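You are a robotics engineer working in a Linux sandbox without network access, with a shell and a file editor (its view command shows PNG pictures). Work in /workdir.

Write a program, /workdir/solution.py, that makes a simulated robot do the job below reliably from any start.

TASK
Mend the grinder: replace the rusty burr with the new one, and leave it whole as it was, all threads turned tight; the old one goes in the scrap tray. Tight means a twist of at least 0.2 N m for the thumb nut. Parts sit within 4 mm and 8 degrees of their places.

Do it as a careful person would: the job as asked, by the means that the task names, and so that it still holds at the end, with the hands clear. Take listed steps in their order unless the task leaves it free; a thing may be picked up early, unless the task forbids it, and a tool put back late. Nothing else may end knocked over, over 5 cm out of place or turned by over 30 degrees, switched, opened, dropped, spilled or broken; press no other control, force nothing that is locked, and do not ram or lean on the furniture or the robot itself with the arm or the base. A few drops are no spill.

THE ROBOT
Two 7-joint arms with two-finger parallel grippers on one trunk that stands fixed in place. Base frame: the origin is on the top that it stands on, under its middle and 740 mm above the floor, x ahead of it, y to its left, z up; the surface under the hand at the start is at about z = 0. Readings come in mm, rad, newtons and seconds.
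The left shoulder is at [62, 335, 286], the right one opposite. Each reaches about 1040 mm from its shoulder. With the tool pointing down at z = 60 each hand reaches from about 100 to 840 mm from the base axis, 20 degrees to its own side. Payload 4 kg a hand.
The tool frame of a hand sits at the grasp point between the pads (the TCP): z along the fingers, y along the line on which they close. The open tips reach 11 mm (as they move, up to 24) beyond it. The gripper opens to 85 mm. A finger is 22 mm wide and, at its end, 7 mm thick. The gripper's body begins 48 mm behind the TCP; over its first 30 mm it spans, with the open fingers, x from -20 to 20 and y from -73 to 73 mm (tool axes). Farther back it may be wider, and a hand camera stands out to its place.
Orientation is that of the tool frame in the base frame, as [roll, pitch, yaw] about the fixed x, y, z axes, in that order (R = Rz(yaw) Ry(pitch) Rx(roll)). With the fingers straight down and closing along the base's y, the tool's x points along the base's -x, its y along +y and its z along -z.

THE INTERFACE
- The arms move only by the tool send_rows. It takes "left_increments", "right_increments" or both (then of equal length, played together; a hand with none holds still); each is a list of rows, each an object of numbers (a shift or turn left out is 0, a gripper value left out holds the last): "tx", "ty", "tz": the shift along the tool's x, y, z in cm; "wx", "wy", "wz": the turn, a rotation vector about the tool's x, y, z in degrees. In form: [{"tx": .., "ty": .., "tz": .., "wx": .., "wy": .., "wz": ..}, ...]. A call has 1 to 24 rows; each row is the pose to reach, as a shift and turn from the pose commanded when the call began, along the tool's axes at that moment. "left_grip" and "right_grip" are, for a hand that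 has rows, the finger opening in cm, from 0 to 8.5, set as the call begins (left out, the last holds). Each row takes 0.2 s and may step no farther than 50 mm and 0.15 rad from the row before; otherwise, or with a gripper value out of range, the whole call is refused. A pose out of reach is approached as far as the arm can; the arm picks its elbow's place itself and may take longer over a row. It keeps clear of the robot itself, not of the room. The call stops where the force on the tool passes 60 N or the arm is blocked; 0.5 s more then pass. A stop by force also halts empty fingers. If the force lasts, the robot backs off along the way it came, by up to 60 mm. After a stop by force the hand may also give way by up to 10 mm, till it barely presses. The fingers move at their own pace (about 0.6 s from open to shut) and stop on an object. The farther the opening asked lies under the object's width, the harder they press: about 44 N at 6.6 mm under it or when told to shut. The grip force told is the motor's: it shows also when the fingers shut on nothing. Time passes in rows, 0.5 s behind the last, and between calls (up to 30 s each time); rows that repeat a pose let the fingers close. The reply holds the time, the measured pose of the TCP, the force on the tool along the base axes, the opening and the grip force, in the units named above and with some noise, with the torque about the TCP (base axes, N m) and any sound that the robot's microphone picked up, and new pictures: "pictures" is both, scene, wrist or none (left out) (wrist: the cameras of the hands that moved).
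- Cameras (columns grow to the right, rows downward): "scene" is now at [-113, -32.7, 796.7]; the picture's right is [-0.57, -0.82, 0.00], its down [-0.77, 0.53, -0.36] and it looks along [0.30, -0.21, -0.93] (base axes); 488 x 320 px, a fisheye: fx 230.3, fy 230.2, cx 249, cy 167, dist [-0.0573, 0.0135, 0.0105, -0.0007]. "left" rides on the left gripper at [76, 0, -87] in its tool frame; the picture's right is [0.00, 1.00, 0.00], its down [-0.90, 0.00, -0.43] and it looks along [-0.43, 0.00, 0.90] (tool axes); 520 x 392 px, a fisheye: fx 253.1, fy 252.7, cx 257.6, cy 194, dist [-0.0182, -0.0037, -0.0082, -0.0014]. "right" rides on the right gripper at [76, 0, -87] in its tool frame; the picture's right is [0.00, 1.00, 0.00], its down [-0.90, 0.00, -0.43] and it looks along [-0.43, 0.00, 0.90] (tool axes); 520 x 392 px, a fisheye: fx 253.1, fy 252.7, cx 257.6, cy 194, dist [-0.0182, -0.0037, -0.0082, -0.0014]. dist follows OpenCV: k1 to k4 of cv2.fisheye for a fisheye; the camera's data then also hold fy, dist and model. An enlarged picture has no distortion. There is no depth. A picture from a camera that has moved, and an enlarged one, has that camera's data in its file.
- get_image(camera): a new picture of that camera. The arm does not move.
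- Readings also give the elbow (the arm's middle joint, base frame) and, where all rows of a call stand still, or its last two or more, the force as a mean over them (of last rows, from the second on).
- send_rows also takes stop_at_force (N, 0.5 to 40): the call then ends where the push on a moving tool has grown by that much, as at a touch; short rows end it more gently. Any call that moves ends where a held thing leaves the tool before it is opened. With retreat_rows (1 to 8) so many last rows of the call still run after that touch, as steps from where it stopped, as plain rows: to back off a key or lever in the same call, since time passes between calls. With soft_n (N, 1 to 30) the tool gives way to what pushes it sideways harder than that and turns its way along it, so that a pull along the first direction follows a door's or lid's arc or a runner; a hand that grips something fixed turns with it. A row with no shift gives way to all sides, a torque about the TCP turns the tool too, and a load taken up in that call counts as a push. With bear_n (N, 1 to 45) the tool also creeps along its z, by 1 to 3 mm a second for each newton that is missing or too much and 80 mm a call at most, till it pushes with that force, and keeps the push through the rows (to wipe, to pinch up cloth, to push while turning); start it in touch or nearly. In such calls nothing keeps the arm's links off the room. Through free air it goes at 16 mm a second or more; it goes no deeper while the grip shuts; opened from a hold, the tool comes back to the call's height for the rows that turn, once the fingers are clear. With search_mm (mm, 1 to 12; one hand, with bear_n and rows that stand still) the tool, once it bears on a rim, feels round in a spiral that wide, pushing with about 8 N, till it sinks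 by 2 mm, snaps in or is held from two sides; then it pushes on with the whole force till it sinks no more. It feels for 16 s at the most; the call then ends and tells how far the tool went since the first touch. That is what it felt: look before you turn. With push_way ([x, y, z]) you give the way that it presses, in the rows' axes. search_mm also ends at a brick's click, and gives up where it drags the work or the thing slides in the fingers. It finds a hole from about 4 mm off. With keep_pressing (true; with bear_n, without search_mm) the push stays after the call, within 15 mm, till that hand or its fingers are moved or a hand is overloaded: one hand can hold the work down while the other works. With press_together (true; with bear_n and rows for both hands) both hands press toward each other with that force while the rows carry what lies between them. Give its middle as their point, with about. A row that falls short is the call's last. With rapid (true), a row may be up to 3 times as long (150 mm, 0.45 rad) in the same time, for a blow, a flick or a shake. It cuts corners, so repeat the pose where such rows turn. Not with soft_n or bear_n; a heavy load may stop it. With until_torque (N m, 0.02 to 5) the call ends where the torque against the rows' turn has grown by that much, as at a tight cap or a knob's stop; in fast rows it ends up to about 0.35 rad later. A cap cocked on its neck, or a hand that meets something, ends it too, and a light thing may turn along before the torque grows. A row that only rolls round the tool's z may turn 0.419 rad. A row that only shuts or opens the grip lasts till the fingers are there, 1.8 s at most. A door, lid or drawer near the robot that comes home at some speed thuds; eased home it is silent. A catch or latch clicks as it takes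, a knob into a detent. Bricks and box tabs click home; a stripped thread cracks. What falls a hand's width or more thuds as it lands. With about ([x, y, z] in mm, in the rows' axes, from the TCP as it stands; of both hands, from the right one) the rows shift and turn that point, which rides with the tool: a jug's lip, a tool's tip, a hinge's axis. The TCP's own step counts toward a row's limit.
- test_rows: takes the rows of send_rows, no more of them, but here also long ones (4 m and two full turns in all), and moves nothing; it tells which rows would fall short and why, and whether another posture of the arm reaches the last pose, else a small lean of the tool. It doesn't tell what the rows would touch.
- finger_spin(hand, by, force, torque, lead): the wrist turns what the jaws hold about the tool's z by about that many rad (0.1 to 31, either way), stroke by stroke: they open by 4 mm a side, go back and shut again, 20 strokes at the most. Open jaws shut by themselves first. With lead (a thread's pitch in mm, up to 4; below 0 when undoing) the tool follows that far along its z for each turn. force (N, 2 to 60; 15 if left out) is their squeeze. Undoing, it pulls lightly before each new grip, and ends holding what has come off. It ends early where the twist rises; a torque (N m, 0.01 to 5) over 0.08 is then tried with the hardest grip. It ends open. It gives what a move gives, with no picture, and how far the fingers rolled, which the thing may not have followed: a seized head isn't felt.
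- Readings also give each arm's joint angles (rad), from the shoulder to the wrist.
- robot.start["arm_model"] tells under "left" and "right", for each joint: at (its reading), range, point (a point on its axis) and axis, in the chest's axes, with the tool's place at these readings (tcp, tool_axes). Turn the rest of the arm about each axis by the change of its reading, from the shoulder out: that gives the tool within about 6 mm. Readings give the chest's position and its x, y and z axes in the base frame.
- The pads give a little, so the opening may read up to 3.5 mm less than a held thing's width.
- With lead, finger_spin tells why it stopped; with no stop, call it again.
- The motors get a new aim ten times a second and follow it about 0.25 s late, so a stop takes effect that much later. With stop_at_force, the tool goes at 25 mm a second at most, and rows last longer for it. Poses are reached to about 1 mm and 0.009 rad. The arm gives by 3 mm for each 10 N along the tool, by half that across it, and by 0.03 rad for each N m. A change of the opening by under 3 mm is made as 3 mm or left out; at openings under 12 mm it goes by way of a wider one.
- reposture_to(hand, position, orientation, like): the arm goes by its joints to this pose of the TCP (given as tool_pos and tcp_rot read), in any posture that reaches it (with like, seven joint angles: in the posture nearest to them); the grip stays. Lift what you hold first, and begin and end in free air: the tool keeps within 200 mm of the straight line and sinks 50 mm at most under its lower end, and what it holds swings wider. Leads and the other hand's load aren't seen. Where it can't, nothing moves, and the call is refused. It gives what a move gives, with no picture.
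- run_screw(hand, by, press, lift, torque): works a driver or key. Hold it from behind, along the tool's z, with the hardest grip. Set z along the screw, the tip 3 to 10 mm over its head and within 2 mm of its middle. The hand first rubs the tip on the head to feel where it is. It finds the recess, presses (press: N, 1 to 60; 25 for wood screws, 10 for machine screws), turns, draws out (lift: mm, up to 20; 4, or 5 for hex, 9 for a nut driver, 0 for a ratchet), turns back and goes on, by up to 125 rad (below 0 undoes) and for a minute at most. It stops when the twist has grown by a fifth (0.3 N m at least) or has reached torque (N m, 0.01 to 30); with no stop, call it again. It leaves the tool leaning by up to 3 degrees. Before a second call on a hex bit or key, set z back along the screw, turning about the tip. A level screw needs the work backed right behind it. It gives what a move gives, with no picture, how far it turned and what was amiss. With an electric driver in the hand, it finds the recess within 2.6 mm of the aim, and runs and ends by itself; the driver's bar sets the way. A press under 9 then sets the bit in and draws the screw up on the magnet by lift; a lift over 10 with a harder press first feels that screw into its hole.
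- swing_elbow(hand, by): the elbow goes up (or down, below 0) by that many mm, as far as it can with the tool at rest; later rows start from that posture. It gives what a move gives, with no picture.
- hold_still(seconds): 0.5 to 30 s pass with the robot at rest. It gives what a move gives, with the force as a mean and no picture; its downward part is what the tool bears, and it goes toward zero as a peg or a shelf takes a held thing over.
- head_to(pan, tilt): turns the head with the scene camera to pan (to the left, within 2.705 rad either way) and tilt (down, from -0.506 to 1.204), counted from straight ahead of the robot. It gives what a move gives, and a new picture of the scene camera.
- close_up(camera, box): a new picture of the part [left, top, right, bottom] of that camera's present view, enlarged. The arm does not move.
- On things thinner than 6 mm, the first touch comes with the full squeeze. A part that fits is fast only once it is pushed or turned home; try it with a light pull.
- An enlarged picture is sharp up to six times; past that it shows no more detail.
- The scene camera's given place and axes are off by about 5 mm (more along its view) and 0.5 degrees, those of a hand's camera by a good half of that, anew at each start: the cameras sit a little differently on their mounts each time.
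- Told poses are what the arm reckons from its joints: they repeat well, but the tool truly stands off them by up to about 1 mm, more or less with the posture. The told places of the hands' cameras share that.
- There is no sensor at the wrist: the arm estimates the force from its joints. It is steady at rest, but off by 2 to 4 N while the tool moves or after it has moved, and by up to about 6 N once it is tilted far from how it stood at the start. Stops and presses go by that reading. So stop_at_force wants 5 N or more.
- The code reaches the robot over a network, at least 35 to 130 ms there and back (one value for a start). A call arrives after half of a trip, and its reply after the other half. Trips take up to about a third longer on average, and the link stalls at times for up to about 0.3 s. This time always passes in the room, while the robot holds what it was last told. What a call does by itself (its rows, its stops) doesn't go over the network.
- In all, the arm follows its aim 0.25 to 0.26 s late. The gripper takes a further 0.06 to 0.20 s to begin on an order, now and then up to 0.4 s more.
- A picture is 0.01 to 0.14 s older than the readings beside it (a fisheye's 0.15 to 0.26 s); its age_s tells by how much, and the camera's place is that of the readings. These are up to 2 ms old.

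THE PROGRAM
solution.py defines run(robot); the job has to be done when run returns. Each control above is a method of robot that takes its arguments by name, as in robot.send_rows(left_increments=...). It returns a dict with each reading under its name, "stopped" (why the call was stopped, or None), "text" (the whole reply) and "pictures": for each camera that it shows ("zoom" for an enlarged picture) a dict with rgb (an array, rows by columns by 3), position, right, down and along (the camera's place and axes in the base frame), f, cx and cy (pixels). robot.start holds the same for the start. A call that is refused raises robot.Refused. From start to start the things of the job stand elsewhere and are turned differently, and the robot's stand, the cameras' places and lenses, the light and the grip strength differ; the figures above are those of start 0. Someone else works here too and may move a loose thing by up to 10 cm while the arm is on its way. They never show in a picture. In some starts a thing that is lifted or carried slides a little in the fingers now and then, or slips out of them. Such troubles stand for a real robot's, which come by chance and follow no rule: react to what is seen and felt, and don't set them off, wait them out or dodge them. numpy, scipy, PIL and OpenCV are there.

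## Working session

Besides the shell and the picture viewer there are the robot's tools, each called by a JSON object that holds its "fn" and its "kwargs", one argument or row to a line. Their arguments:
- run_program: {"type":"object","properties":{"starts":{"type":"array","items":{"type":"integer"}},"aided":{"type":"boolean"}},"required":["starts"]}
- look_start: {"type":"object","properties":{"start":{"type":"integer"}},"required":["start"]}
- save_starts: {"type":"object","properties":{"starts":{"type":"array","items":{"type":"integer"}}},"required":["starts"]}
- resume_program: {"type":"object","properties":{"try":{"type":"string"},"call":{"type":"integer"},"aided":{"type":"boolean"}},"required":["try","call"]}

Start 0 reads:
clock: 0.0
left_tool_pos: [479.0, 457.5, 363.2]
left_tcp_rot: [3.142, 0.002, -3.142]
left_contact_force: [0.1, -0.3, 0.5]
left_moment: [0.04, 0.0, 0.0]
left_gripper_width: 85.1
left_grasp_force: 0.0
left_joint angles: [0.414, 0.431, 1.14, 1.347, -0.391, 1.6, -2.464]
left_elbow: [229.9, 265.0, 666.1]
right_tool_pos: [373.9, -39.8, 334.5]
right_tcp_rot: [-3.141, 0.0, -3.141]
right_contact_force: [0.1, 0.0, 0.0]
right_moment: [0.02, 0.01, -0.01]
right_gripper_width: 85.1
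right_grasp_force: 0.1
right_joint angles: [0.606, 0.29, -0.188, 1.431, 0.054, 1.426, 2.347]
right_elbow: [161.0, -267.1, 688.9]
chest position: [0.1, 0.0, 285.8]
chest axes: [[1.0, 0.0, 0.0], [0.0, 1.0, 0.0], [0.0, 0.0, 1.0]]
head pan, tilt: [-0.607, 1.201]
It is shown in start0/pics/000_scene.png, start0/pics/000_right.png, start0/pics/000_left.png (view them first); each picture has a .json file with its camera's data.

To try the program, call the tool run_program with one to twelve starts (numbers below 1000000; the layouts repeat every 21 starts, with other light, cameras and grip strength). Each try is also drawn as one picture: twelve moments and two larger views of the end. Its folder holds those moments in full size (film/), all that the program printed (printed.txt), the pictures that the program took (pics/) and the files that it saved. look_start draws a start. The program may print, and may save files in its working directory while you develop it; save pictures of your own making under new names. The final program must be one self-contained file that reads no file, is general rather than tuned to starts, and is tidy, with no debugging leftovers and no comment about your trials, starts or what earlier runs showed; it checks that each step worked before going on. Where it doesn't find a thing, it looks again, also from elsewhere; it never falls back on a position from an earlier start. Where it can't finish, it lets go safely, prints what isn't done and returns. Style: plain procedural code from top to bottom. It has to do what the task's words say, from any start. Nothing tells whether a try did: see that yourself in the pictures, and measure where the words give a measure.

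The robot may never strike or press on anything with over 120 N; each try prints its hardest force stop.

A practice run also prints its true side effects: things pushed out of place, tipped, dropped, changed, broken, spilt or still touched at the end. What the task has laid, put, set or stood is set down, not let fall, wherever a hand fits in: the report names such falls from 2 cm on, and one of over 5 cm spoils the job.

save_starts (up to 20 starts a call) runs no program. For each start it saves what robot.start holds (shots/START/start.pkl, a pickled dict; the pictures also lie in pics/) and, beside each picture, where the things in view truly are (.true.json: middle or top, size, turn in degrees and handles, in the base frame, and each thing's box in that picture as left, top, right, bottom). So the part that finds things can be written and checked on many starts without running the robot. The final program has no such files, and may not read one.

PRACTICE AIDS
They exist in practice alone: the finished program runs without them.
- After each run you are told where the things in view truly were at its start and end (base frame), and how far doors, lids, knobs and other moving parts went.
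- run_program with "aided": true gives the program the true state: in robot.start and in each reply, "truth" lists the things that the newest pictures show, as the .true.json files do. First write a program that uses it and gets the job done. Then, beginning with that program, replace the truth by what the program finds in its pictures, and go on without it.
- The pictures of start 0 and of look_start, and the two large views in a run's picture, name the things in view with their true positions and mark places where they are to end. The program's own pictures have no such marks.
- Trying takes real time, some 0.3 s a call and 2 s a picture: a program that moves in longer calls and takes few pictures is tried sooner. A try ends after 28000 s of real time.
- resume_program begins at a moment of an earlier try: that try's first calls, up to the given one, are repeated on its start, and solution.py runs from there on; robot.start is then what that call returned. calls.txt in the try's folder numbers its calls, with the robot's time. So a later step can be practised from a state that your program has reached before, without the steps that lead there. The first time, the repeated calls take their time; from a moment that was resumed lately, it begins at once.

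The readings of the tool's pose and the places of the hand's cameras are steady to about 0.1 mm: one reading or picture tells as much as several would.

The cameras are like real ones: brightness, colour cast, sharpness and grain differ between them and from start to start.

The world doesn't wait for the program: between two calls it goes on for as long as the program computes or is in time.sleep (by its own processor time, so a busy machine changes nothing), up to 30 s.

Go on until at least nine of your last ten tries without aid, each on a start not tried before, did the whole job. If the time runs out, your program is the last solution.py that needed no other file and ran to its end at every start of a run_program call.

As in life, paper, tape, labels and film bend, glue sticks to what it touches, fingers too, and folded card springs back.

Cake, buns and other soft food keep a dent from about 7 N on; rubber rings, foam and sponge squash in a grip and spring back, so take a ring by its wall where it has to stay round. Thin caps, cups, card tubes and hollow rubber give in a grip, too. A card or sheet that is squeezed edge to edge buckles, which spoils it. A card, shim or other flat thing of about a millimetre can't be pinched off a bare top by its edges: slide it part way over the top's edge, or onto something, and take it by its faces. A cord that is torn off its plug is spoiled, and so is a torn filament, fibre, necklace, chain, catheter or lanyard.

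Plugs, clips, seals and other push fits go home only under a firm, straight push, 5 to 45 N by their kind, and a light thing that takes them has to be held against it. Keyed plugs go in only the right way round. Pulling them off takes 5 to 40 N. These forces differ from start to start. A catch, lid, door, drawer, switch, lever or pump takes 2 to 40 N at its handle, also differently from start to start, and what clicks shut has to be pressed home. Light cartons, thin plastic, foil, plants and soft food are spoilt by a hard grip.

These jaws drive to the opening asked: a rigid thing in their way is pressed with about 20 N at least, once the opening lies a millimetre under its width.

```bash
cd /workdir; ls -laR . | head -50; cat start0/pics/*.json; nproc; free -g; python3 -c "import cv2, scipy, numpy; print(cv2.__version__, scipy.__version__, numpy.__version__)"; pip list 2>/dev/null
```

```text
.:
total 16
drwxr-xr-x  4 agent agent 4096 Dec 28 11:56 .
drwxr-xr-x 22 root  root  4096 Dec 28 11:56 ..
drwxr-xr-x  2 agent agent 4096 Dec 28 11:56 pics
drwxr-xr-x  3 agent agent 4096 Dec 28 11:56 start0

./pics:
total 8
drwxr-xr-x 2 agent agent 4096 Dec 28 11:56 .
drwxr-xr-x 4 agent agent 4096 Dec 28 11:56 ..

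./start0:
total 12
drwxr-xr-x 3 agent agent 4096 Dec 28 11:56 .
drwxr-xr-x 4 agent agent 4096 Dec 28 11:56 ..
drwxr-xr-x 2 agent agent 4096 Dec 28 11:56 pics

./start0/pics:
total 872
drwxr-xr-x 2 agent agent   4096 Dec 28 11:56 .
drwxr-xr-x 3 agent agent   4096 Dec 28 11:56 ..
-rw-r--r-- 1 agent agent    269 Jan  1  1970 000_left.json
-rw-r--r-- 1 agent agent 283044 Jan  1  1970 000_left.png
-rw-r--r-- 1 agent agent    271 Jan  1  1970 000_right.json
-rw-r--r-- 1 agent agent 301814 Jan  1  1970 000_right.png
-rw-r--r-- 1 agent agent    272 Jan  1  1970 000_scene.json
-rw-r--r-- 1 agent agent 280040 Jan  1  1970 000_scene.png
{"position": [402.9, 457.3, 450.5], "right": [-0.0, 1.0, 0.0013], "down": [0.9028, -0.0005, 0.4301], "along": [0.4301, 0.0011, -0.9028], "f": 253.1, "cx": 257.6, "cy": 194.0, "fy": 252.7, "dist": [-0.0182, -0.0037, -0.0082, -0.0014], "model": "fisheye", "age_s": 0.187}{"position": [296.9, -39.8, 421.0], "right": [-0.0007, 1.0, 0.0012], "down": [0.9034, 0.0001, 0.4286], "along": [0.4286, 0.0014, -0.9034], "f": 253.1, "cx": 257.6, "cy": 194.0, "fy": 252.7, "dist": [-0.0182, -0.0037, -0.0082, -0.0014], "model": "fisheye", "age_s": 0.187}{"position": [-113.0, -32.7, 796.7], "right": [-0.5708, -0.8211, 0.0], "down": [-0.7653, 0.532, -0.3624], "along": [0.2975, -0.2068, -0.932], "f": 230.3, "cx": 249.0, "cy": 167.0, "fy": 230.2, "dist": [-0.0573, 0.0135, 0.0105, -0.0007], "model": "fisheye", "age_s": 0.177}2
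               total        used        free      shared  buff/cache   available
Mem:               3           0           3           0           0           3
Swap:              0           0           0
4.12.0 1.16.1 2.3.5
```

View /workdir/start0/pics/000_scene.png

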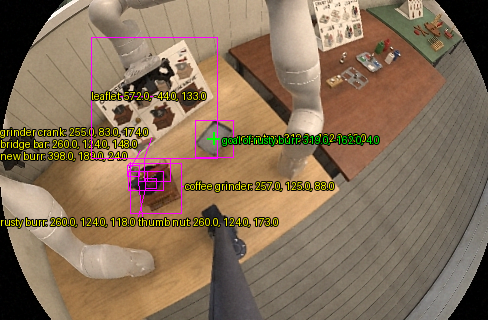

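View /workdir/start0/pics/000_right.png

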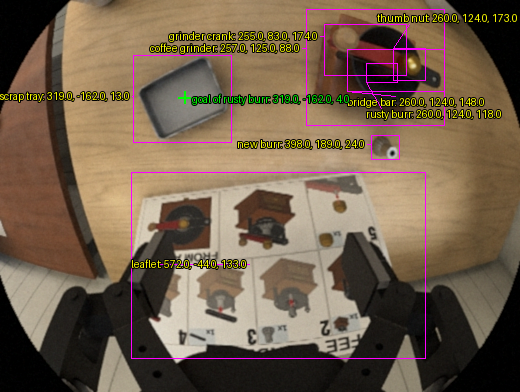

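View /workdir/start0/pics/000_left.png

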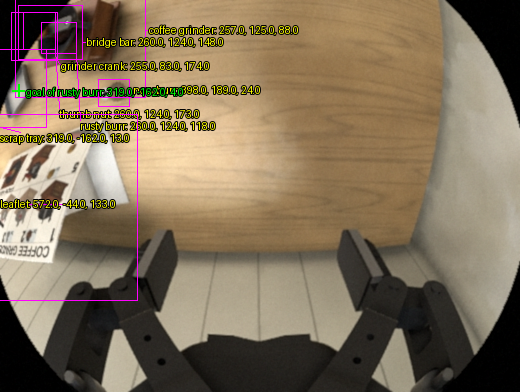

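{"fn": "save_starts", "kwargs": {
  "starts": [0,1,2,3,4,5,6,7,8,9,10,11,12,13,14,15,16,17,18,19]
}}

```text
shots/0: start.pkl, pics/000_scene.true.json, pics/000_right.true.json, pics/000_left.true.json
shots/1: start.pkl, pics/000_scene.true.json, pics/000_right.true.json, pics/000_left.true.json
shots/2: start.pkl, pics/000_scene.true.json, pics/000_right.true.json, pics/000_left.true.json
shots/3: start.pkl, pics/000_scene.true.json, pics/000_right.true.json, pics/000_left.true.json
shots/4: start.pkl, pics/000_scene.true.json, pics/000_right.true.json, pics/000_left.true.json
shots/5: start.pkl, pics/000_scene.true.json, pics/000_right.true.json, pics/000_left.true.json
shots/6: start.pkl, pics/000_scene.true.json, pics/000_right.true.json, pics/000_left.true.json
shots/7: start.pkl, pics/000_scene.true.json, pics/000_right.true.json, pics/000_left.true.json
shots/8: start.pkl, pics/000_scene.true.json, pics/000_right.true.json, pics/000_left.true.json
shots/9: start.pkl, pics/000_scene.true.json, pics/000_right.true.json, pics/000_left.true.json
shots/10: start.pkl, pics/000_scene.true.json, pics/000_right.true.json, pics/000_left.true.json
shots/11: start.pkl, pics/000_scene.true.json, pics/000_right.true.json, pics/000_left.true.json
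shots/12: start.pkl, pics/000_scene.true.json, pics/000_right.true.json, pics/000_left.true.json
shots/13: start.pkl, pics/000_scene.true.json, pics/000_right.true.json, pics/000_left.true.json
shots/14: start.pkl, pics/000_scene.true.json, pics/000_right.true.json, pics/000_left.true.json
shots/15: start.pkl, pics/000_scene.true.json, pics/000_right.true.json, pics/000_left.true.json
shots/16: start.pkl, pics/000_scene.true.json, pics/000_right.true.json, pics/000_left.true.json
shots/17: start.pkl, pics/000_scene.true.json, pics/000_right.true.json, pics/000_left.true.json
shots/18: start.pkl, pics/000_scene.true.json, pics/000_right.true.json, pics/000_left.true.json
shots/19: start.pkl, pics/000_scene.true.json, pics/000_right.true.json, pics/000_left.true.json
```

{"fn": "save_starts", "kwargs": {
  "starts": [20]
}}

```text
shots/20: start.pkl, pics/000_scene.true.json, pics/000_right.true.json, pics/000_left.true.json
```

```bash
cd /workdir; ls -R shots/0; cat shots/0/pics/000_right.true.json; echo; cat shots/0/pics/000_scene.true.json; python3 -c "
import pickle
s=pickle.load(open('shots/0/start.pkl','rb'))
for k,v in s.items():
    if k=='pictures':
        for c,p in v.items(): print(c,{a:(b if a!='rgb' else b.shape) for a,b in p.items()})
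    else: print(k,':',v)
"
```

```text
shots/0:
pics
start.pkl

shots/0/pics:
000_left.json
000_left.png
000_left.true.json
000_right.json
000_right.png
000_right.true.json
000_scene.json
000_scene.png
000_scene.true.json
{"time_s": 0.0, "things": [{"name": "coffee grinder", "centre": [257.0, 125.0, 88.0], "size": [130.0, 137.0, 176.0], "yaw": -97.0, "tilt": 0, "foot_top_z": [0.0, 176.0], "box": [306, 9, 444, 125]}, {"name": "new burr", "centre": [398.0, 189.0, 24.0], "size": [40.0, 40.0, 48.0], "yaw": 90.0, "tilt": 0, "foot_top_z": [0.0, 48.0], "box": [371, 135, 399, 159]}, {"name": "bridge bar", "centre": [260.0, 124.0, 148.0], "size": [132.0, 22.0, 10.0], "yaw": -97.0, "tilt": 0, "foot_top_z": [143.0, 153.0], "box": [347, 49, 444, 91]}, {"name": "grinder crank", "centre": [255.0, 83.0, 174.0], "size": [106.0, 24.0, 41.0], "yaw": -97.0, "tilt": 0, "foot_top_z": [153.0, 194.0], "box": [324, 24, 406, 75]}, {"name": "thumb nut", "centre": [260.0, 124.0, 173.0], "size": [26.0, 26.0, 23.0], "yaw": -97.0, "tilt": 0, "foot_top_z": [162.0, 185.0], "box": [393, 48, 425, 80]}, {"name": "rusty burr", "centre": [260.0, 124.0, 118.0], "size": [40.0, 40.0, 48.0], "yaw": -97.0, "tilt": 0, "foot_top_z": [94.0, 142.0], "box": [366, 63, 397, 82]}, {"name": "scrap", "top": [319.0, -162.0, 4.0], "size": [124.0, 94.0], "yaw": -68.0}, {"name": "leaflet", "centre": [572.0, -44.0, 133.0], "size": [420.0, 193.0, 265.0], "yaw": -82.0, "tilt": 0, "foot_top_z": [0.0, 265.0], "box": [131, 172, 425, 358]}, {"name": "scrap tray", "centre": [319.0, -162.0, 13.0], "size": [130.0, 100.0, 25.0], "yaw": -68.0, "tilt": 0, "foot_top_z": [0.0, 25.0], "box": [133, 55, 231, 142]}]}
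{"time_s": 0.0, "things": [{"name": "coffee grinder", "centre": [257.0, 125.0, 88.0], "size": [130.0, 137.0, 176.0], "yaw": -97.0, "tilt": 0, "foot_top_z": [0.0, 176.0], "box": [130, 163, 181, 213]}, {"name": "new burr", "centre": [398.0, 189.0, 24.0], "size": [40.0, 40.0, 48.0], "yaw": 90.0, "tilt": 0, "foot_top_z": [0.0, 48.0], "box": [127, 165, 139, 176]}, {"name": "bridge bar", "centre": [260.0, 124.0, 148.0], "size": [132.0, 22.0, 10.0], "yaw": -97.0, "tilt": 0, "foot_top_z": [143.0, 153.0], "box": [128, 171, 163, 190]}, {"name": "grinder crank", "centre": [255.0, 83.0, 174.0], "size": [106.0, 24.0, 41.0], "yaw": -97.0, "tilt": 0, "foot_top_z": [153.0, 194.0], "box": [144, 158, 170, 181]}, {"name": "thumb nut", "centre": [260.0, 124.0, 173.0], "size": [26.0, 26.0, 23.0], "yaw": -97.0, "tilt": 0, "foot_top_z": [162.0, 185.0], "box": [138, 171, 147, 181]}, {"name": "rusty burr", "centre": [260.0, 124.0, 118.0], "size": [40.0, 40.0, 48.0], "yaw": -97.0, "tilt": 0, "foot_top_z": [94.0, 142.0], "box": [145, 178, 156, 188]}, {"name": "scrap", "top": [319.0, -162.0, 4.0], "size": [124.0, 94.0], "yaw": -68.0}, {"name": "leaflet", "centre": [572.0, -44.0, 133.0], "size": [420.0, 193.0, 265.0], "yaw": -82.0, "tilt": 0, "foot_top_z": [0.0, 265.0], "box": [91, 37, 217, 158]}, {"name": "scrap tray", "centre": [319.0, -162.0, 13.0], "size": [130.0, 100.0, 25.0], "yaw": -68.0, "tilt": 0, "foot_top_z": [0.0, 25.0], "box": [195, 120, 233, 157]}]}stopped : None
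text : clock: 0.0
left_tool_pos: [479.0, 457.5, 363.2]
left_tcp_rot: [3.142, 0.002, -3.142]
left_contact_force: [0.1, -0.3, 0.5]
left_moment: [0.04, 0.0, 0.0]
left_gripper_width: 85.1
left_grasp_force: 0.0
left_joint angles: [0.414, 0.431, 1.14, 1.347, -0.391, 1.6, -2.464]
left_elbow: [229.9, 265.0, 666.1]
right_tool_pos: [373.9, -39.8, 334.5]
right_tcp_rot: [-3.141, 0.0, -3.141]
right_contact_force: [0.1, 0.0, 0.0]
right_moment: [0.02, 0.01, -0.01]
right_gripper_width: 85.1
right_grasp_force: 0.1
right_joint angles: [0.606, 0.29, -0.188, 1.431, 0.054, 1.426, 2.347]
right_elbow: [161.0, -267.1, 688.9]
chest position: [0.1, 0.0, 285.8]
chest axes: [[1.0, 0.0, 0.0], [0.0, 1.0, 0.0], [0.0, 0.0, 1.0]]
head pan, tilt: [-0.607, 1.201]
clock : 0.0
left_tool_pos : [479.0, 457.5, 363.2]
left_tcp_rot : [3.142, 0.002, -3.142]
left_contact_force : [0.1, -0.3, 0.5]
left_moment : [0.04, 0.0, 0.0]
left_gripper_width : 85.1
left_grasp_force : 0.0
left_joint angles : [0.414, 0.431, 1.14, 1.347, -0.391, 1.6, -2.464]
left_elbow : [229.9, 265.0, 666.1]
right_tool_pos : [373.9, -39.8, 334.5]
right_tcp_rot : [-3.141, 0.0, -3.141]
right_contact_force : [0.1, 0.0, 0.0]
right_moment : [0.02, 0.01, -0.01]
right_gripper_width : 85.1
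right_grasp_force : 0.1
right_joint angles : [0.606, 0.29, -0.188, 1.431, 0.054, 1.426, 2.347]
right_elbow : [161.0, -267.1, 688.9]
chest position : [0.1, 0.0, 285.8]
chest axes : [[1.0, 0.0, 0.0], [0.0, 1.0, 0.0], [0.0, 0.0, 1.0]]
head pan, tilt : [-0.607, 1.201]
scene {'position': array([-113. ,  -32.7,  796.7]), 'right': array([-0.5708, -0.8211,  0.    ]), 'down': array([-0.7653,  0.532 , -0.3624]), 'along': array([ 0.2975, -0.2068, -0.932 ]), 'f': 230.3, 'cx': 249.0, 'cy': 167.0, 'fy': 230.2, 'dist': array([-0.0573,  0.0135,  0.0105, -0.0007]), 'model': 'fisheye', 'age_s': 0.177, 'rgb': (320, 488, 3)}
right {'position': array([296.9, -39.8, 421. ]), 'right': array([-7.0e-04,  1.0e+00,  1.2e-03]), 'down': array([9.034e-01, 1.000e-04, 4.286e-01]), 'along': array([ 0.4286,  0.0014, -0.9034]), 'f': 253.1, 'cx': 257.6, 'cy': 194.0, 'fy': 252.7, 'dist': array([-0.0182, -0.0037, -0.0082, -0.0014]), 'model': 'fisheye', 'age_s': 0.187, 'rgb': (392, 520, 3)}
left {'position': array([402.9, 457.3, 450.5]), 'right': array([-0.    ,  1.    ,  0.0013]), 'down': array([ 9.028e-01, -5.000e-04,  4.301e-01]), 'along': array([ 0.4301,  0.0011, -0.9028]), 'f': 253.1, 'cx': 257.6, 'cy': 194.0, 'fy': 252.7, 'dist': array([-0.0182, -0.0037, -0.0082, -0.0014]), 'model': 'fisheye', 'age_s': 0.187, 'rgb': (392, 520, 3)}
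arm_model : {'left': {'at': [0.41312, 0.43197, 1.13987, 1.34722, -0.39043, 1.60047, -2.46493], 'range': [[-3.05433, 3.05433], [-2.19911, 2.19911], [-3.05433, 3.05433], [0.03491, 2.53073], [-3.05433, 3.05433], [-2.04204, 2.04204], [-3.05433, 3.05433]], 'point': [[60.0, 330.0, -128.3], [62.2, 334.9, 0.0], [145.4, 305.4, 191.1], [229.8, 265.5, 379.7], [396.0, 391.3, 383.7], [478.7, 457.5, 387.0], [479.0, 457.5, 219.6]], 'axis': [[0.0, 0.0, -1.0], [0.4015, 0.9159, 0.0], [0.3834, -0.1681, 0.9082], [-0.588, 0.7138, 0.3804], [0.7795, 0.6257, 0.0309], [-0.626, 0.7798, 0.0], [0.001, 0.0008, -1.0]], 'slides': [False, False, False, False, False, False, False], 'tcp': [479.1, 457.6, 77.5], 'tool_axes': [[-1.0, 0.0003, -0.0009], [0.0003, 1.0, 0.0008], [0.001, 0.0008, -1.0]]}, 'right': {'at': [0.60633, 0.2892, -0.1885, 1.43204, 0.05323, 1.42541, 2.34729], 'range': [[-3.05433, 3.05433], [-2.19911, 2.19911], [-3.05433, 3.05433], [0.03491, 2.53073], [-3.05433, 3.05433], [-2.04204, 2.04204], [-3.05433, 3.05433]], 'point': [[60.0, -330.0, -128.3], [63.1, -334.4, 0.0], [116.0, -305.5, 201.7], [160.8, -266.8, 403.7], [300.7, -115.1, 373.8], [374.0, -40.1, 358.5], [373.7, -39.9, 191.0]], 'axis': [[0.0, 0.0, 1.0], [-0.5699, 0.8217, 0.0], [-0.2343, -0.1625, -0.9585], [-0.7074, 0.7048, 0.0534], [-0.6929, -0.7064, 0.1448], [-0.7138, 0.7004, 0.0008], [0.0006, -0.0005, 1.0]], 'slides': [False, False, False, False, False, False, False], 'tcp': [373.7, -39.8, 49.0], 'tool_axes': [[-1.0, -0.0005, 0.0006], [-0.0005, 1.0, 0.0005], [-0.0006, 0.0005, -1.0]]}}
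```

```bash
cd /workdir; python3 -c "
import pickle,json,glob
for i in range(21):
    s=pickle.load(open(f'shots/{i}/start.pkl','rb'))
    T={}
    for c in ['scene','left','right']:
        for t in json.load(open(f'shots/{i}/pics/000_{c}.true.json'))['things']:
            T.setdefault(t['name'],t).setdefault('cams',[]).append(c[0])
    print(i,'L',s['left_tool_pos'],s['left_tcp_rot'],'R',s['right_tool_pos'],s['right_tcp_rot'],s['head pan, tilt'],s['chest position'])
    for n,t in T.items():
        print('    ',n,t.get('centre',t.get('top')),t['size'],t['yaw'],''.join(t['cams']))
"
```

```text
0 L [479.0, 457.5, 363.2] [3.142, 0.002, -3.142] R [373.9, -39.8, 334.5] [-3.141, 0.0, -3.141] [-0.607, 1.201] [0.1, 0.0, 285.8]
     coffee grinder [257.0, 125.0, 88.0] [130.0, 137.0, 176.0] -97.0 slr
     new burr [398.0, 189.0, 24.0] [40.0, 40.0, 48.0] 90.0 slr
     bridge bar [260.0, 124.0, 148.0] [132.0, 22.0, 10.0] -97.0 slr
     grinder crank [255.0, 83.0, 174.0] [106.0, 24.0, 41.0] -97.0 slr
     thumb nut [260.0, 124.0, 173.0] [26.0, 26.0, 23.0] -97.0 slr
     rusty burr [260.0, 124.0, 118.0] [40.0, 40.0, 48.0] -97.0 slr
     scrap [319.0, -162.0, 4.0] [124.0, 94.0] -68.0 slr
     leaflet [572.0, -44.0, 133.0] [420.0, 193.0, 265.0] -82.0 slr
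     scrap tray [319.0, -162.0, 13.0] [130.0, 100.0, 25.0] -68.0 slr
1 L [421.0, 182.7, 333.3] [-3.14, -0.002, 3.141] R [423.5, -179.1, 368.1] [3.14, 0.0, -3.14] [-0.229, 0.695] [0.0, -0.0, 285.8]
     coffee grinder [293.0, -6.0, 88.0] [130.0, 137.0, 176.0] 57.0 slr
     new burr [404.0, -174.0, 24.0] [40.0, 40.0, 48.0] 126.0 slr
     bridge bar [290.0, -4.0, 148.0] [132.0, 22.0, 10.0] 57.0 slr
     grinder crank [313.0, 31.0, 174.0] [106.0, 24.0, 41.0] 57.0 slr
     thumb nut [290.0, -4.0, 173.0] [26.0, 26.0, 23.0] 57.0 slr
     rusty burr [290.0, -4.0, 118.0] [40.0, 40.0, 48.0] 57.0 slr
     scrap [552.0, 92.0, 4.0] [124.0, 94.0] 11.0 slr
     leaflet [575.0, 270.0, 133.0] [420.0, 193.0, 265.0] -1.0 slr
     scrap tray [552.0, 92.0, 13.0] [130.0, 100.0, 25.0] 11.0 slr
2 L [402.5, 366.0, 350.5] [-3.14, 0.002, 3.142] R [374.1, -40.8, 312.2] [3.142, 0.0, -3.14] [0.26, 1.042] [0.1, 0.3, 285.7]
     coffee grinder [201.0, 109.0, 88.0] [130.0, 137.0, 176.0] -85.0 slr
     new burr [356.0, 65.0, 24.0] [40.0, 40.0, 48.0] 107.0 slr
     bridge bar [204.0, 109.0, 148.0] [132.0, 22.0, 10.0] -85.0 slr
     grinder crank [208.0, 67.0, 174.0] [106.0, 24.0, 41.0] -85.0 slr
     thumb nut [204.0, 109.0, 173.0] [26.0, 26.0, 23.0] -85.0 slr
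     rusty burr [204.0, 109.0, 118.0] [40.0, 40.0, 48.0] -85.0 slr
     scrap [352.0, -128.0, 4.0] [124.0, 94.0] -176.0 slr
     scrap tray [352.0, -128.0, 13.0] [130.0, 100.0, 25.0] -176.0 slr
     leaflet [623.0, 19.0, 133.0] [420.0, 193.0, 265.0] -80.0 slr
3 L [431.4, 455.2, 398.3] [-3.141, 0.0, -3.142] R [376.9, 4.9, 312.1] [3.142, 0.002, 3.14] [0.756, 1.035] [-0.1, -0.1, 285.8]
     coffee grinder [195.0, 154.0, 88.0] [130.0, 137.0, 176.0] -113.0 slr
     new burr [373.0, 70.0, 24.0] [40.0, 40.0, 48.0] -101.0 slr
     bridge bar [198.0, 153.0, 148.0] [132.0, 22.0, 10.0] -113.0 slr
     grinder crank [181.0, 114.0, 174.0] [106.0, 24.0, 41.0] -113.0 slr
     thumb nut [198.0, 153.0, 173.0] [26.0, 26.0, 23.0] -113.0 slr
     rusty burr [198.0, 153.0, 118.0] [40.0, 40.0, 48.0] -113.0 slr
     scrap [230.0, -113.0, 4.0] [124.0, 94.0] 155.0 slr
     leaflet [602.0, -153.0, 133.0] [420.0, 193.0, 265.0] -81.0 slr
     scrap tray [230.0, -113.0, 13.0] [130.0, 100.0, 25.0] 155.0 slr
4 L [449.6, 436.9, 387.4] [3.141, 0.0, -3.141] R [371.0, -63.6, 402.7] [3.14, 0.0, 3.141] [0.079, 0.707] [-0.0, 0.1, 285.7]
     coffee grinder [245.0, 115.0, 88.0] [130.0, 137.0, 176.0] -81.0 slr
     new burr [464.0, 155.0, 24.0] [40.0, 40.0, 48.0] -59.0 slr
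     bridge bar [248.0, 116.0, 148.0] [132.0, 22.0, 10.0] -81.0 slr
     grinder crank [255.0, 74.0, 174.0] [106.0, 24.0, 41.0] -81.0 slr
     thumb nut [248.0, 116.0, 173.0] [26.0, 26.0, 23.0] -81.0 slr
     rusty burr [248.0, 116.0, 118.0] [40.0, 40.0, 48.0] -81.0 slr
     scrap [448.0, 9.0, 4.0] [124.0, 94.0] 89.0 slr
     scrap tray [448.0, 9.0, 13.0] [130.0, 100.0, 25.0] 89.0 slr
     leaflet [652.0, -109.0, 133.0] [420.0, 193.0, 265.0] -98.0 slr
5 L [407.4, 360.4, 402.9] [-3.138, 0.004, -3.133] R [453.9, -75.5, 370.0] [3.141, 0.0, 3.14] [0.59, 1.201] [-0.0, 0.1, 285.8]
     coffee grinder [320.0, 172.0, 88.0] [130.0, 137.0, 176.0] -43.0 slr
     new burr [134.0, 21.0, 24.0] [40.0, 40.0, 48.0] -26.0 slr
     bridge bar [322.0, 175.0, 148.0] [132.0, 22.0, 10.0] -43.0 slr
     grinder crank [353.0, 146.0, 174.0] [106.0, 24.0, 41.0] -43.0 slr
     thumb nut [322.0, 175.0, 173.0] [26.0, 26.0, 23.0] -43.0 slr
     rusty burr [322.0, 175.0, 118.0] [40.0, 40.0, 48.0] -43.0 slr
     scrap [360.0, -219.0, 4.0] [124.0, 94.0] -74.0 slr
     leaflet [674.0, -103.0, 133.0] [420.0, 193.0, 265.0] -86.0 slr
     scrap tray [360.0, -219.0, 13.0] [130.0, 100.0, 25.0] -74.0 slr
6 L [419.8, 345.3, 357.5] [-3.141, 0.0, -3.141] R [376.4, 2.8, 312.0] [-3.141, 0.0, 3.141] [-0.363, 1.201] [0.0, 0.0, 285.9]
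     coffee grinder [425.0, 228.0, 88.0] [130.0, 137.0, 176.0] -106.0 slr
     new burr [212.0, 50.0, 24.0] [40.0, 40.0, 48.0] -119.0 slr
     bridge bar [428.0, 227.0, 148.0] [132.0, 22.0, 10.0] -106.0 slr
     grinder crank [417.0, 186.0, 174.0] [106.0, 24.0, 41.0] -106.0 slr
     thumb nut [428.0, 227.0, 173.0] [26.0, 26.0, 23.0] -106.0 slr
     rusty burr [428.0, 227.0, 118.0] [40.0, 40.0, 48.0] -106.0 slr
     scrap [273.0, -202.0, 4.0] [124.0, 94.0] -67.0 slr
     scrap tray [273.0, -202.0, 13.0] [130.0, 100.0, 25.0] -67.0 slr
     leaflet [674.0, -112.0, 133.0] [420.0, 193.0, 265.0] -91.0 slr
7 L [376.6, 391.5, 423.7] [3.141, 0.0, -3.141] R [375.9, 21.7, 311.7] [3.14, 0.0, 3.141] [0.436, 1.201] [0.0, 0.1, 286.0]
     coffee grinder [287.0, 228.0, 88.0] [130.0, 137.0, 176.0] -89.0 slr
     new burr [140.0, 5.0, 24.0] [40.0, 40.0, 48.0] -40.0 slr
     bridge bar [291.0, 228.0, 148.0] [132.0, 22.0, 10.0] -89.0 slr
     grinder crank [292.0, 186.0, 174.0] [106.0, 24.0, 41.0] -89.0 slr
     thumb nut [291.0, 228.0, 173.0] [26.0, 26.0, 23.0] -89.0 slr
     rusty burr [291.0, 228.0, 118.0] [40.0, 40.0, 48.0] -89.0 slr
     scrap [286.0, -97.0, 4.0] [124.0, 94.0] -27.0 slr
     leaflet [573.0, -54.0, 133.0] [420.0, 193.0, 265.0] -76.0 slr
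     scrap tray [286.0, -97.0, 13.0] [130.0, 100.0, 25.0] -27.0 slr
8 L [426.3, 418.7, 398.8] [-3.14, 0.002, -3.14] R [370.8, -60.5, 421.9] [3.14, 0.0, -3.138] [-0.12, 0.773] [0.1, 0.1, 285.8]
     coffee grinder [305.0, 162.0, 88.0] [130.0, 137.0, 176.0] -77.0 slr
     new burr [286.0, -31.0, 24.0] [40.0, 40.0, 48.0] -17.0 slr
     bridge bar [308.0, 163.0, 148.0] [132.0, 22.0, 10.0] -77.0 slr
     grinder crank [318.0, 122.0, 174.0] [106.0, 24.0, 41.0] -77.0 slr
     thumb nut [308.0, 163.0, 173.0] [26.0, 26.0, 23.0] -77.0 slr
     rusty burr [308.0, 163.0, 118.0] [40.0, 40.0, 48.0] -77.0 slr
     scrap [285.0, -158.0, 4.0] [124.0, 94.0] 99.0 slr
     leaflet [598.0, -159.0, 133.0] [420.0, 193.0, 265.0] -86.0 slr
     scrap tray [285.0, -158.0, 13.0] [130.0, 100.0, 25.0] 99.0 slr
9 L [421.3, 528.7, 363.3] [-3.141, 0.002, 3.14] R [372.4, 53.4, 311.9] [-3.141, 0.0, 3.141] [0.508, 1.175] [0.1, 0.3, 285.7]
     coffee grinder [279.0, 253.0, 88.0] [130.0, 137.0, 176.0] -35.0 slr
     new burr [88.0, 229.0, 24.0] [40.0, 40.0, 48.0] -10.0 slr
     bridge bar [281.0, 255.0, 148.0] [132.0, 22.0, 10.0] -35.0 slr
     grinder crank [315.0, 231.0, 174.0] [106.0, 24.0, 41.0] -35.0 slr
     thumb nut [281.0, 255.0, 173.0] [26.0, 26.0, 23.0] -35.0 slr
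     rusty burr [281.0, 255.0, 118.0] [40.0, 40.0, 48.0] -35.0 slr
     scrap [163.0, -21.0, 4.0] [124.0, 94.0] -135.0 slr
     leaflet [431.0, -74.0, 133.0] [420.0, 193.0, 265.0] -95.0 slr
     scrap tray [163.0, -21.0, 13.0] [130.0, 100.0, 25.0] -135.0 slr
10 L [381.4, 496.9, 420.4] [-3.14, 0.0, 3.14] R [375.9, 19.7, 312.2] [3.14, 0.0, 3.141] [-0.36, 1.201] [0.1, 0.0, 285.8]
     coffee grinder [302.0, 198.0, 88.0] [130.0, 137.0, 176.0] -82.0 slr
     new burr [158.0, 64.0, 24.0] [40.0, 40.0, 48.0] -76.0 slr
     bridge bar [305.0, 199.0, 148.0] [132.0, 22.0, 10.0] -82.0 slr
     grinder crank [311.0, 157.0, 174.0] [106.0, 24.0, 41.0] -82.0 slr
     thumb nut [305.0, 199.0, 173.0] [26.0, 26.0, 23.0] -82.0 slr
     rusty burr [305.0, 199.0, 118.0] [40.0, 40.0, 48.0] -82.0 slr
     scrap [304.0, -161.0, 4.0] [124.0, 94.0] -84.0 slr
     leaflet [506.0, -1.0, 133.0] [420.0, 193.0, 265.0] -89.0 slr
     scrap tray [304.0, -161.0, 13.0] [130.0, 100.0, 25.0] -84.0 slr
11 L [455.5, 418.4, 375.2] [-3.14, -0.003, -3.138] R [375.7, -12.0, 312.0] [3.142, 0.0, 3.141] [0.588, 1.012] [0.0, -0.2, 285.7]
     coffee grinder [391.0, 142.0, 88.0] [130.0, 137.0, 176.0] -95.0 slr
     new burr [302.0, -14.0, 24.0] [40.0, 40.0, 48.0] 104.0 slr
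     bridge bar [394.0, 142.0, 148.0] [132.0, 22.0, 10.0] -95.0 slr
     grinder crank [390.0, 100.0, 174.0] [106.0, 24.0, 41.0] -95.0 slr
     thumb nut [394.0, 142.0, 173.0] [26.0, 26.0, 23.0] -95.0 slr
     rusty burr [394.0, 142.0, 118.0] [40.0, 40.0, 48.0] -95.0 slr
     scrap [211.0, 120.0, 4.0] [124.0, 94.0] -85.0 slr
     leaflet [614.0, -48.0, 133.0] [420.0, 193.0, 265.0] -82.0 slr
     scrap tray [211.0, 120.0, 13.0] [130.0, 100.0, 25.0] -85.0 slr
12 L [442.7, 510.9, 344.3] [-3.141, 0.0, 3.138] R [376.2, 2.6, 311.6] [3.142, 0.0, -3.141] [0.503, 1.031] [0.0, -0.1, 286.0]
     coffee grinder [414.0, 232.0, 88.0] [130.0, 137.0, 176.0] -42.0 slr
     new burr [297.0, 75.0, 24.0] [40.0, 40.0, 48.0] -148.0 slr
     bridge bar [416.0, 235.0, 148.0] [132.0, 22.0, 10.0] -42.0 slr
     grinder crank [447.0, 206.0, 174.0] [106.0, 24.0, 41.0] -42.0 slr
     thumb nut [416.0, 235.0, 173.0] [26.0, 26.0, 23.0] -42.0 slr
     rusty burr [416.0, 235.0, 118.0] [40.0, 40.0, 48.0] -42.0 slr
     scrap [183.0, -124.0, 4.0] [124.0, 94.0] -51.0 slr
     leaflet [485.0, -184.0, 133.0] [420.0, 193.0, 265.0] -94.0 slr
     scrap tray [183.0, -124.0, 13.0] [130.0, 100.0, 25.0] -51.0 slr
13 L [321.5, 195.3, 439.9] [-3.14, -0.002, -3.14] R [357.5, -117.5, 414.0] [3.14, 0.003, -3.14] [-0.216, 0.876] [-0.1, 0.0, 285.9]
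     coffee grinder [400.0, 56.0, 88.0] [130.0, 137.0, 176.0] -91.0 slr
     new burr [280.0, 179.0, 24.0] [40.0, 40.0, 48.0] 151.0 slr
     bridge bar [404.0, 56.0, 148.0] [132.0, 22.0, 10.0] -91.0 slr
     grinder crank [403.0, 14.0, 174.0] [106.0, 24.0, 41.0] -91.0 slr
     thumb nut [404.0, 56.0, 173.0] [26.0, 26.0, 23.0] -91.0 slr
     rusty burr [404.0, 56.0, 118.0] [40.0, 40.0, 48.0] -91.0 slr
     scrap [211.0, -22.0, 4.0] [124.0, 94.0] 143.0 slr
     leaflet [648.0, -77.0, 133.0] [420.0, 193.0, 265.0] -77.0 slr
     scrap tray [211.0, -22.0, 13.0] [130.0, 100.0, 25.0] 143.0 slr
14 L [447.5, 439.0, 367.2] [-3.142, 0.002, 3.14] R [459.2, -26.4, 386.3] [3.141, 0.0, 3.141] [0.262, 0.778] [0.3, 0.1, 285.6]
     coffee grinder [260.0, 199.0, 88.0] [130.0, 137.0, 176.0] -88.0 slr
     new burr [291.0, 1.0, 24.0] [40.0, 40.0, 48.0] 91.0 slr
     bridge bar [263.0, 199.0, 148.0] [132.0, 22.0, 10.0] -88.0 slr
     grinder crank [264.0, 157.0, 174.0] [106.0, 24.0, 41.0] -88.0 slr
     thumb nut [263.0, 199.0, 173.0] [26.0, 26.0, 23.0] -88.0 slr
     rusty burr [263.0, 199.0, 118.0] [40.0, 40.0, 48.0] -88.0 slr
     scrap [215.0, -239.0, 4.0] [124.0, 94.0] -84.0 slr
     leaflet [544.0, -118.0, 133.0] [420.0, 193.0, 265.0] -105.0 slr
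15 L [399.2, 472.5, 430.1] [-3.141, 0.0, 3.139] R [376.2, 7.6, 346.2] [-3.142, 0.0, -3.141] [0.248, 1.115] [-0.1, -0.0, 285.9]
     coffee grinder [308.0, 233.0, 88.0] [130.0, 137.0, 176.0] -90.0 slr
     new burr [285.0, 89.0, 24.0] [40.0, 40.0, 48.0] 80.0 slr
     bridge bar [312.0, 233.0, 148.0] [132.0, 22.0, 10.0] -90.0 slr
     grinder crank [311.0, 191.0, 174.0] [106.0, 24.0, 41.0] -90.0 slr
     thumb nut [312.0, 233.0, 173.0] [26.0, 26.0, 23.0] -90.0 slr
     rusty burr [312.0, 233.0, 118.0] [40.0, 40.0, 48.0] -90.0 slr
     scrap [267.0, -51.0, 4.0] [124.0, 94.0] -128.0 slr
     leaflet [547.0, -73.0, 133.0] [420.0, 193.0, 265.0] -89.0 slr
     scrap tray [267.0, -51.0, 13.0] [130.0, 100.0, 25.0] -128.0 slr
16 L [458.3, 38.6, 383.8] [-3.141, 0.0, -3.141] R [300.1, -225.8, 411.6] [3.14, -0.002, 3.141] [-0.354, 1.14] [-0.2, 0.1, 286.0]
     coffee grinder [240.0, -56.0, 88.0] [130.0, 137.0, 176.0] -154.0 slr
     new burr [367.0, 112.0, 24.0] [40.0, 40.0, 48.0] -140.0 slr
     bridge bar [241.0, -59.0, 148.0] [132.0, 22.0, 10.0] -154.0 slr
     grinder crank [203.0, -77.0, 174.0] [106.0, 24.0, 41.0] -154.0 slr
     thumb nut [241.0, -59.0, 173.0] [26.0, 26.0, 23.0] -154.0 slr
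     rusty burr [241.0, -59.0, 118.0] [40.0, 40.0, 48.0] -154.0 slr
     scrap [209.0, -249.0, 4.0] [124.0, 94.0] -98.0 slr
     leaflet [504.0, -237.0, 133.0] [420.0, 193.0, 265.0] -96.0 slr
     scrap tray [209.0, -249.0, 13.0] [130.0, 100.0, 25.0] -98.0 slr
17 L [422.8, 404.0, 402.7] [-3.141, 0.0, -3.141] R [375.9, -14.8, 337.0] [-3.142, 0.0, -3.142] [0.62, 0.761] [-0.1, 0.2, 285.8]
     coffee grinder [333.0, 186.0, 88.0] [130.0, 137.0, 176.0] -102.0 slr
     new burr [227.0, -19.0, 24.0] [40.0, 40.0, 48.0] -6.0 slr
     bridge bar [337.0, 185.0, 148.0] [132.0, 22.0, 10.0] -102.0 slr
     grinder crank [328.0, 144.0, 174.0] [106.0, 24.0, 41.0] -102.0 slr
     thumb nut [337.0, 185.0, 173.0] [26.0, 26.0, 23.0] -102.0 slr
     rusty burr [337.0, 185.0, 118.0] [40.0, 40.0, 48.0] -102.0 slr
     scrap [405.0, -152.0, 4.0] [124.0, 94.0] 55.0 slr
     scrap tray [405.0, -152.0, 13.0] [130.0, 100.0, 25.0] 55.0 slr
     leaflet [663.0, -73.0, 133.0] [420.0, 193.0, 265.0] -80.0 slr
18 L [320.2, 197.8, 427.1] [3.141, 0.0, -3.14] R [429.5, -164.4, 353.2] [3.14, 0.0, -3.141] [0.234, 0.988] [-0.1, 0.0, 285.9]
     coffee grinder [393.0, 86.0, 88.0] [130.0, 137.0, 176.0] -106.0 slr
     new burr [124.0, -92.0, 24.0] [40.0, 40.0, 48.0] 171.0 slr
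     bridge bar [397.0, 85.0, 148.0] [132.0, 22.0, 10.0] -106.0 slr
     grinder crank [385.0, 45.0, 174.0] [106.0, 24.0, 41.0] -106.0 slr
     thumb nut [397.0, 85.0, 173.0] [26.0, 26.0, 23.0] -106.0 slr
     rusty burr [397.0, 85.0, 118.0] [40.0, 40.0, 48.0] -106.0 slr
     scrap [404.0, -103.0, 4.0] [124.0, 94.0] 177.0 slr
     scrap tray [404.0, -103.0, 13.0] [130.0, 100.0, 25.0] 177.0 slr
     leaflet [682.0, -91.0, 133.0] [420.0, 193.0, 265.0] -95.0 slr
19 L [332.6, 175.5, 369.6] [3.142, -0.002, -3.141] R [364.9, -91.3, 366.3] [-3.14, 0.002, -3.141] [0.204, 1.016] [-0.1, -0.2, 285.8]
     coffee grinder [363.0, 117.0, 88.0] [130.0, 137.0, 176.0] -138.0 slr
     new burr [194.0, -154.0, 24.0] [40.0, 40.0, 48.0] 94.0 slr
     bridge bar [365.0, 114.0, 148.0] [132.0, 22.0, 10.0] -138.0 slr
     grinder crank [334.0, 86.0, 174.0] [106.0, 24.0, 41.0] -138.0 slr
     thumb nut [365.0, 114.0, 173.0] [26.0, 26.0, 23.0] -138.0 slr
     rusty burr [365.0, 114.0, 118.0] [40.0, 40.0, 48.0] -138.0 slr
     scrap [370.0, -128.0, 4.0] [124.0, 94.0] 78.0 slr
     scrap tray [370.0, -128.0, 13.0] [130.0, 100.0, 25.0] 78.0 slr
     leaflet [605.0, -158.0, 133.0] [420.0, 193.0, 265.0] -99.0 slr
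20 L [428.7, 334.0, 397.7] [-3.141, 0.002, 3.142] R [375.1, -24.8, 357.9] [3.142, 0.002, 3.142] [0.293, 1.031] [0.2, -0.2, 285.7]
     coffee grinder [359.0, 196.0, 88.0] [130.0, 137.0, 176.0] -119.0 slr
     new burr [336.0, -127.0, 24.0] [40.0, 40.0, 48.0] 54.0 slr
     bridge bar [362.0, 194.0, 148.0] [132.0, 22.0, 10.0] -119.0 slr
     grinder crank [342.0, 158.0, 174.0] [106.0, 24.0, 41.0] -119.0 slr
     thumb nut [362.0, 194.0, 173.0] [26.0, 26.0, 23.0] -119.0 slr
     rusty burr [362.0, 194.0, 118.0] [40.0, 40.0, 48.0] -119.0 slr
     scrap [215.0, -204.0, 4.0] [124.0, 94.0] 1.0 slr
     leaflet [647.0, -198.0, 133.0] [420.0, 193.0, 265.0] -93.0 slr
     scrap tray [215.0, -204.0, 13.0] [130.0, 100.0, 25.0] 1.0 slr
```

```bash
cd /workdir; python3 -c "
import cv2,numpy as np
for c in ['scene','right']:
    ims=[cv2.imread(f'shots/{i}/pics/000_{c}.png') for i in range(21)]
    for part,(a,b) in enumerate([(0,12),(12,21)]):
        x=ims[a:b]
        for k,im in enumerate(x): cv2.putText(im,str(a+k),(5,25),0,0.9,(0,255,0),2)
        while len(x)%3: x.append(np.zeros_like(x[0]))
        cv2.imwrite(f'pics/all_{c}{part}.png',np.vstack([np.hstack(x[i:i+3]) for i in range(0,len(x),3)]))
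"
```

```text
(no output)
```

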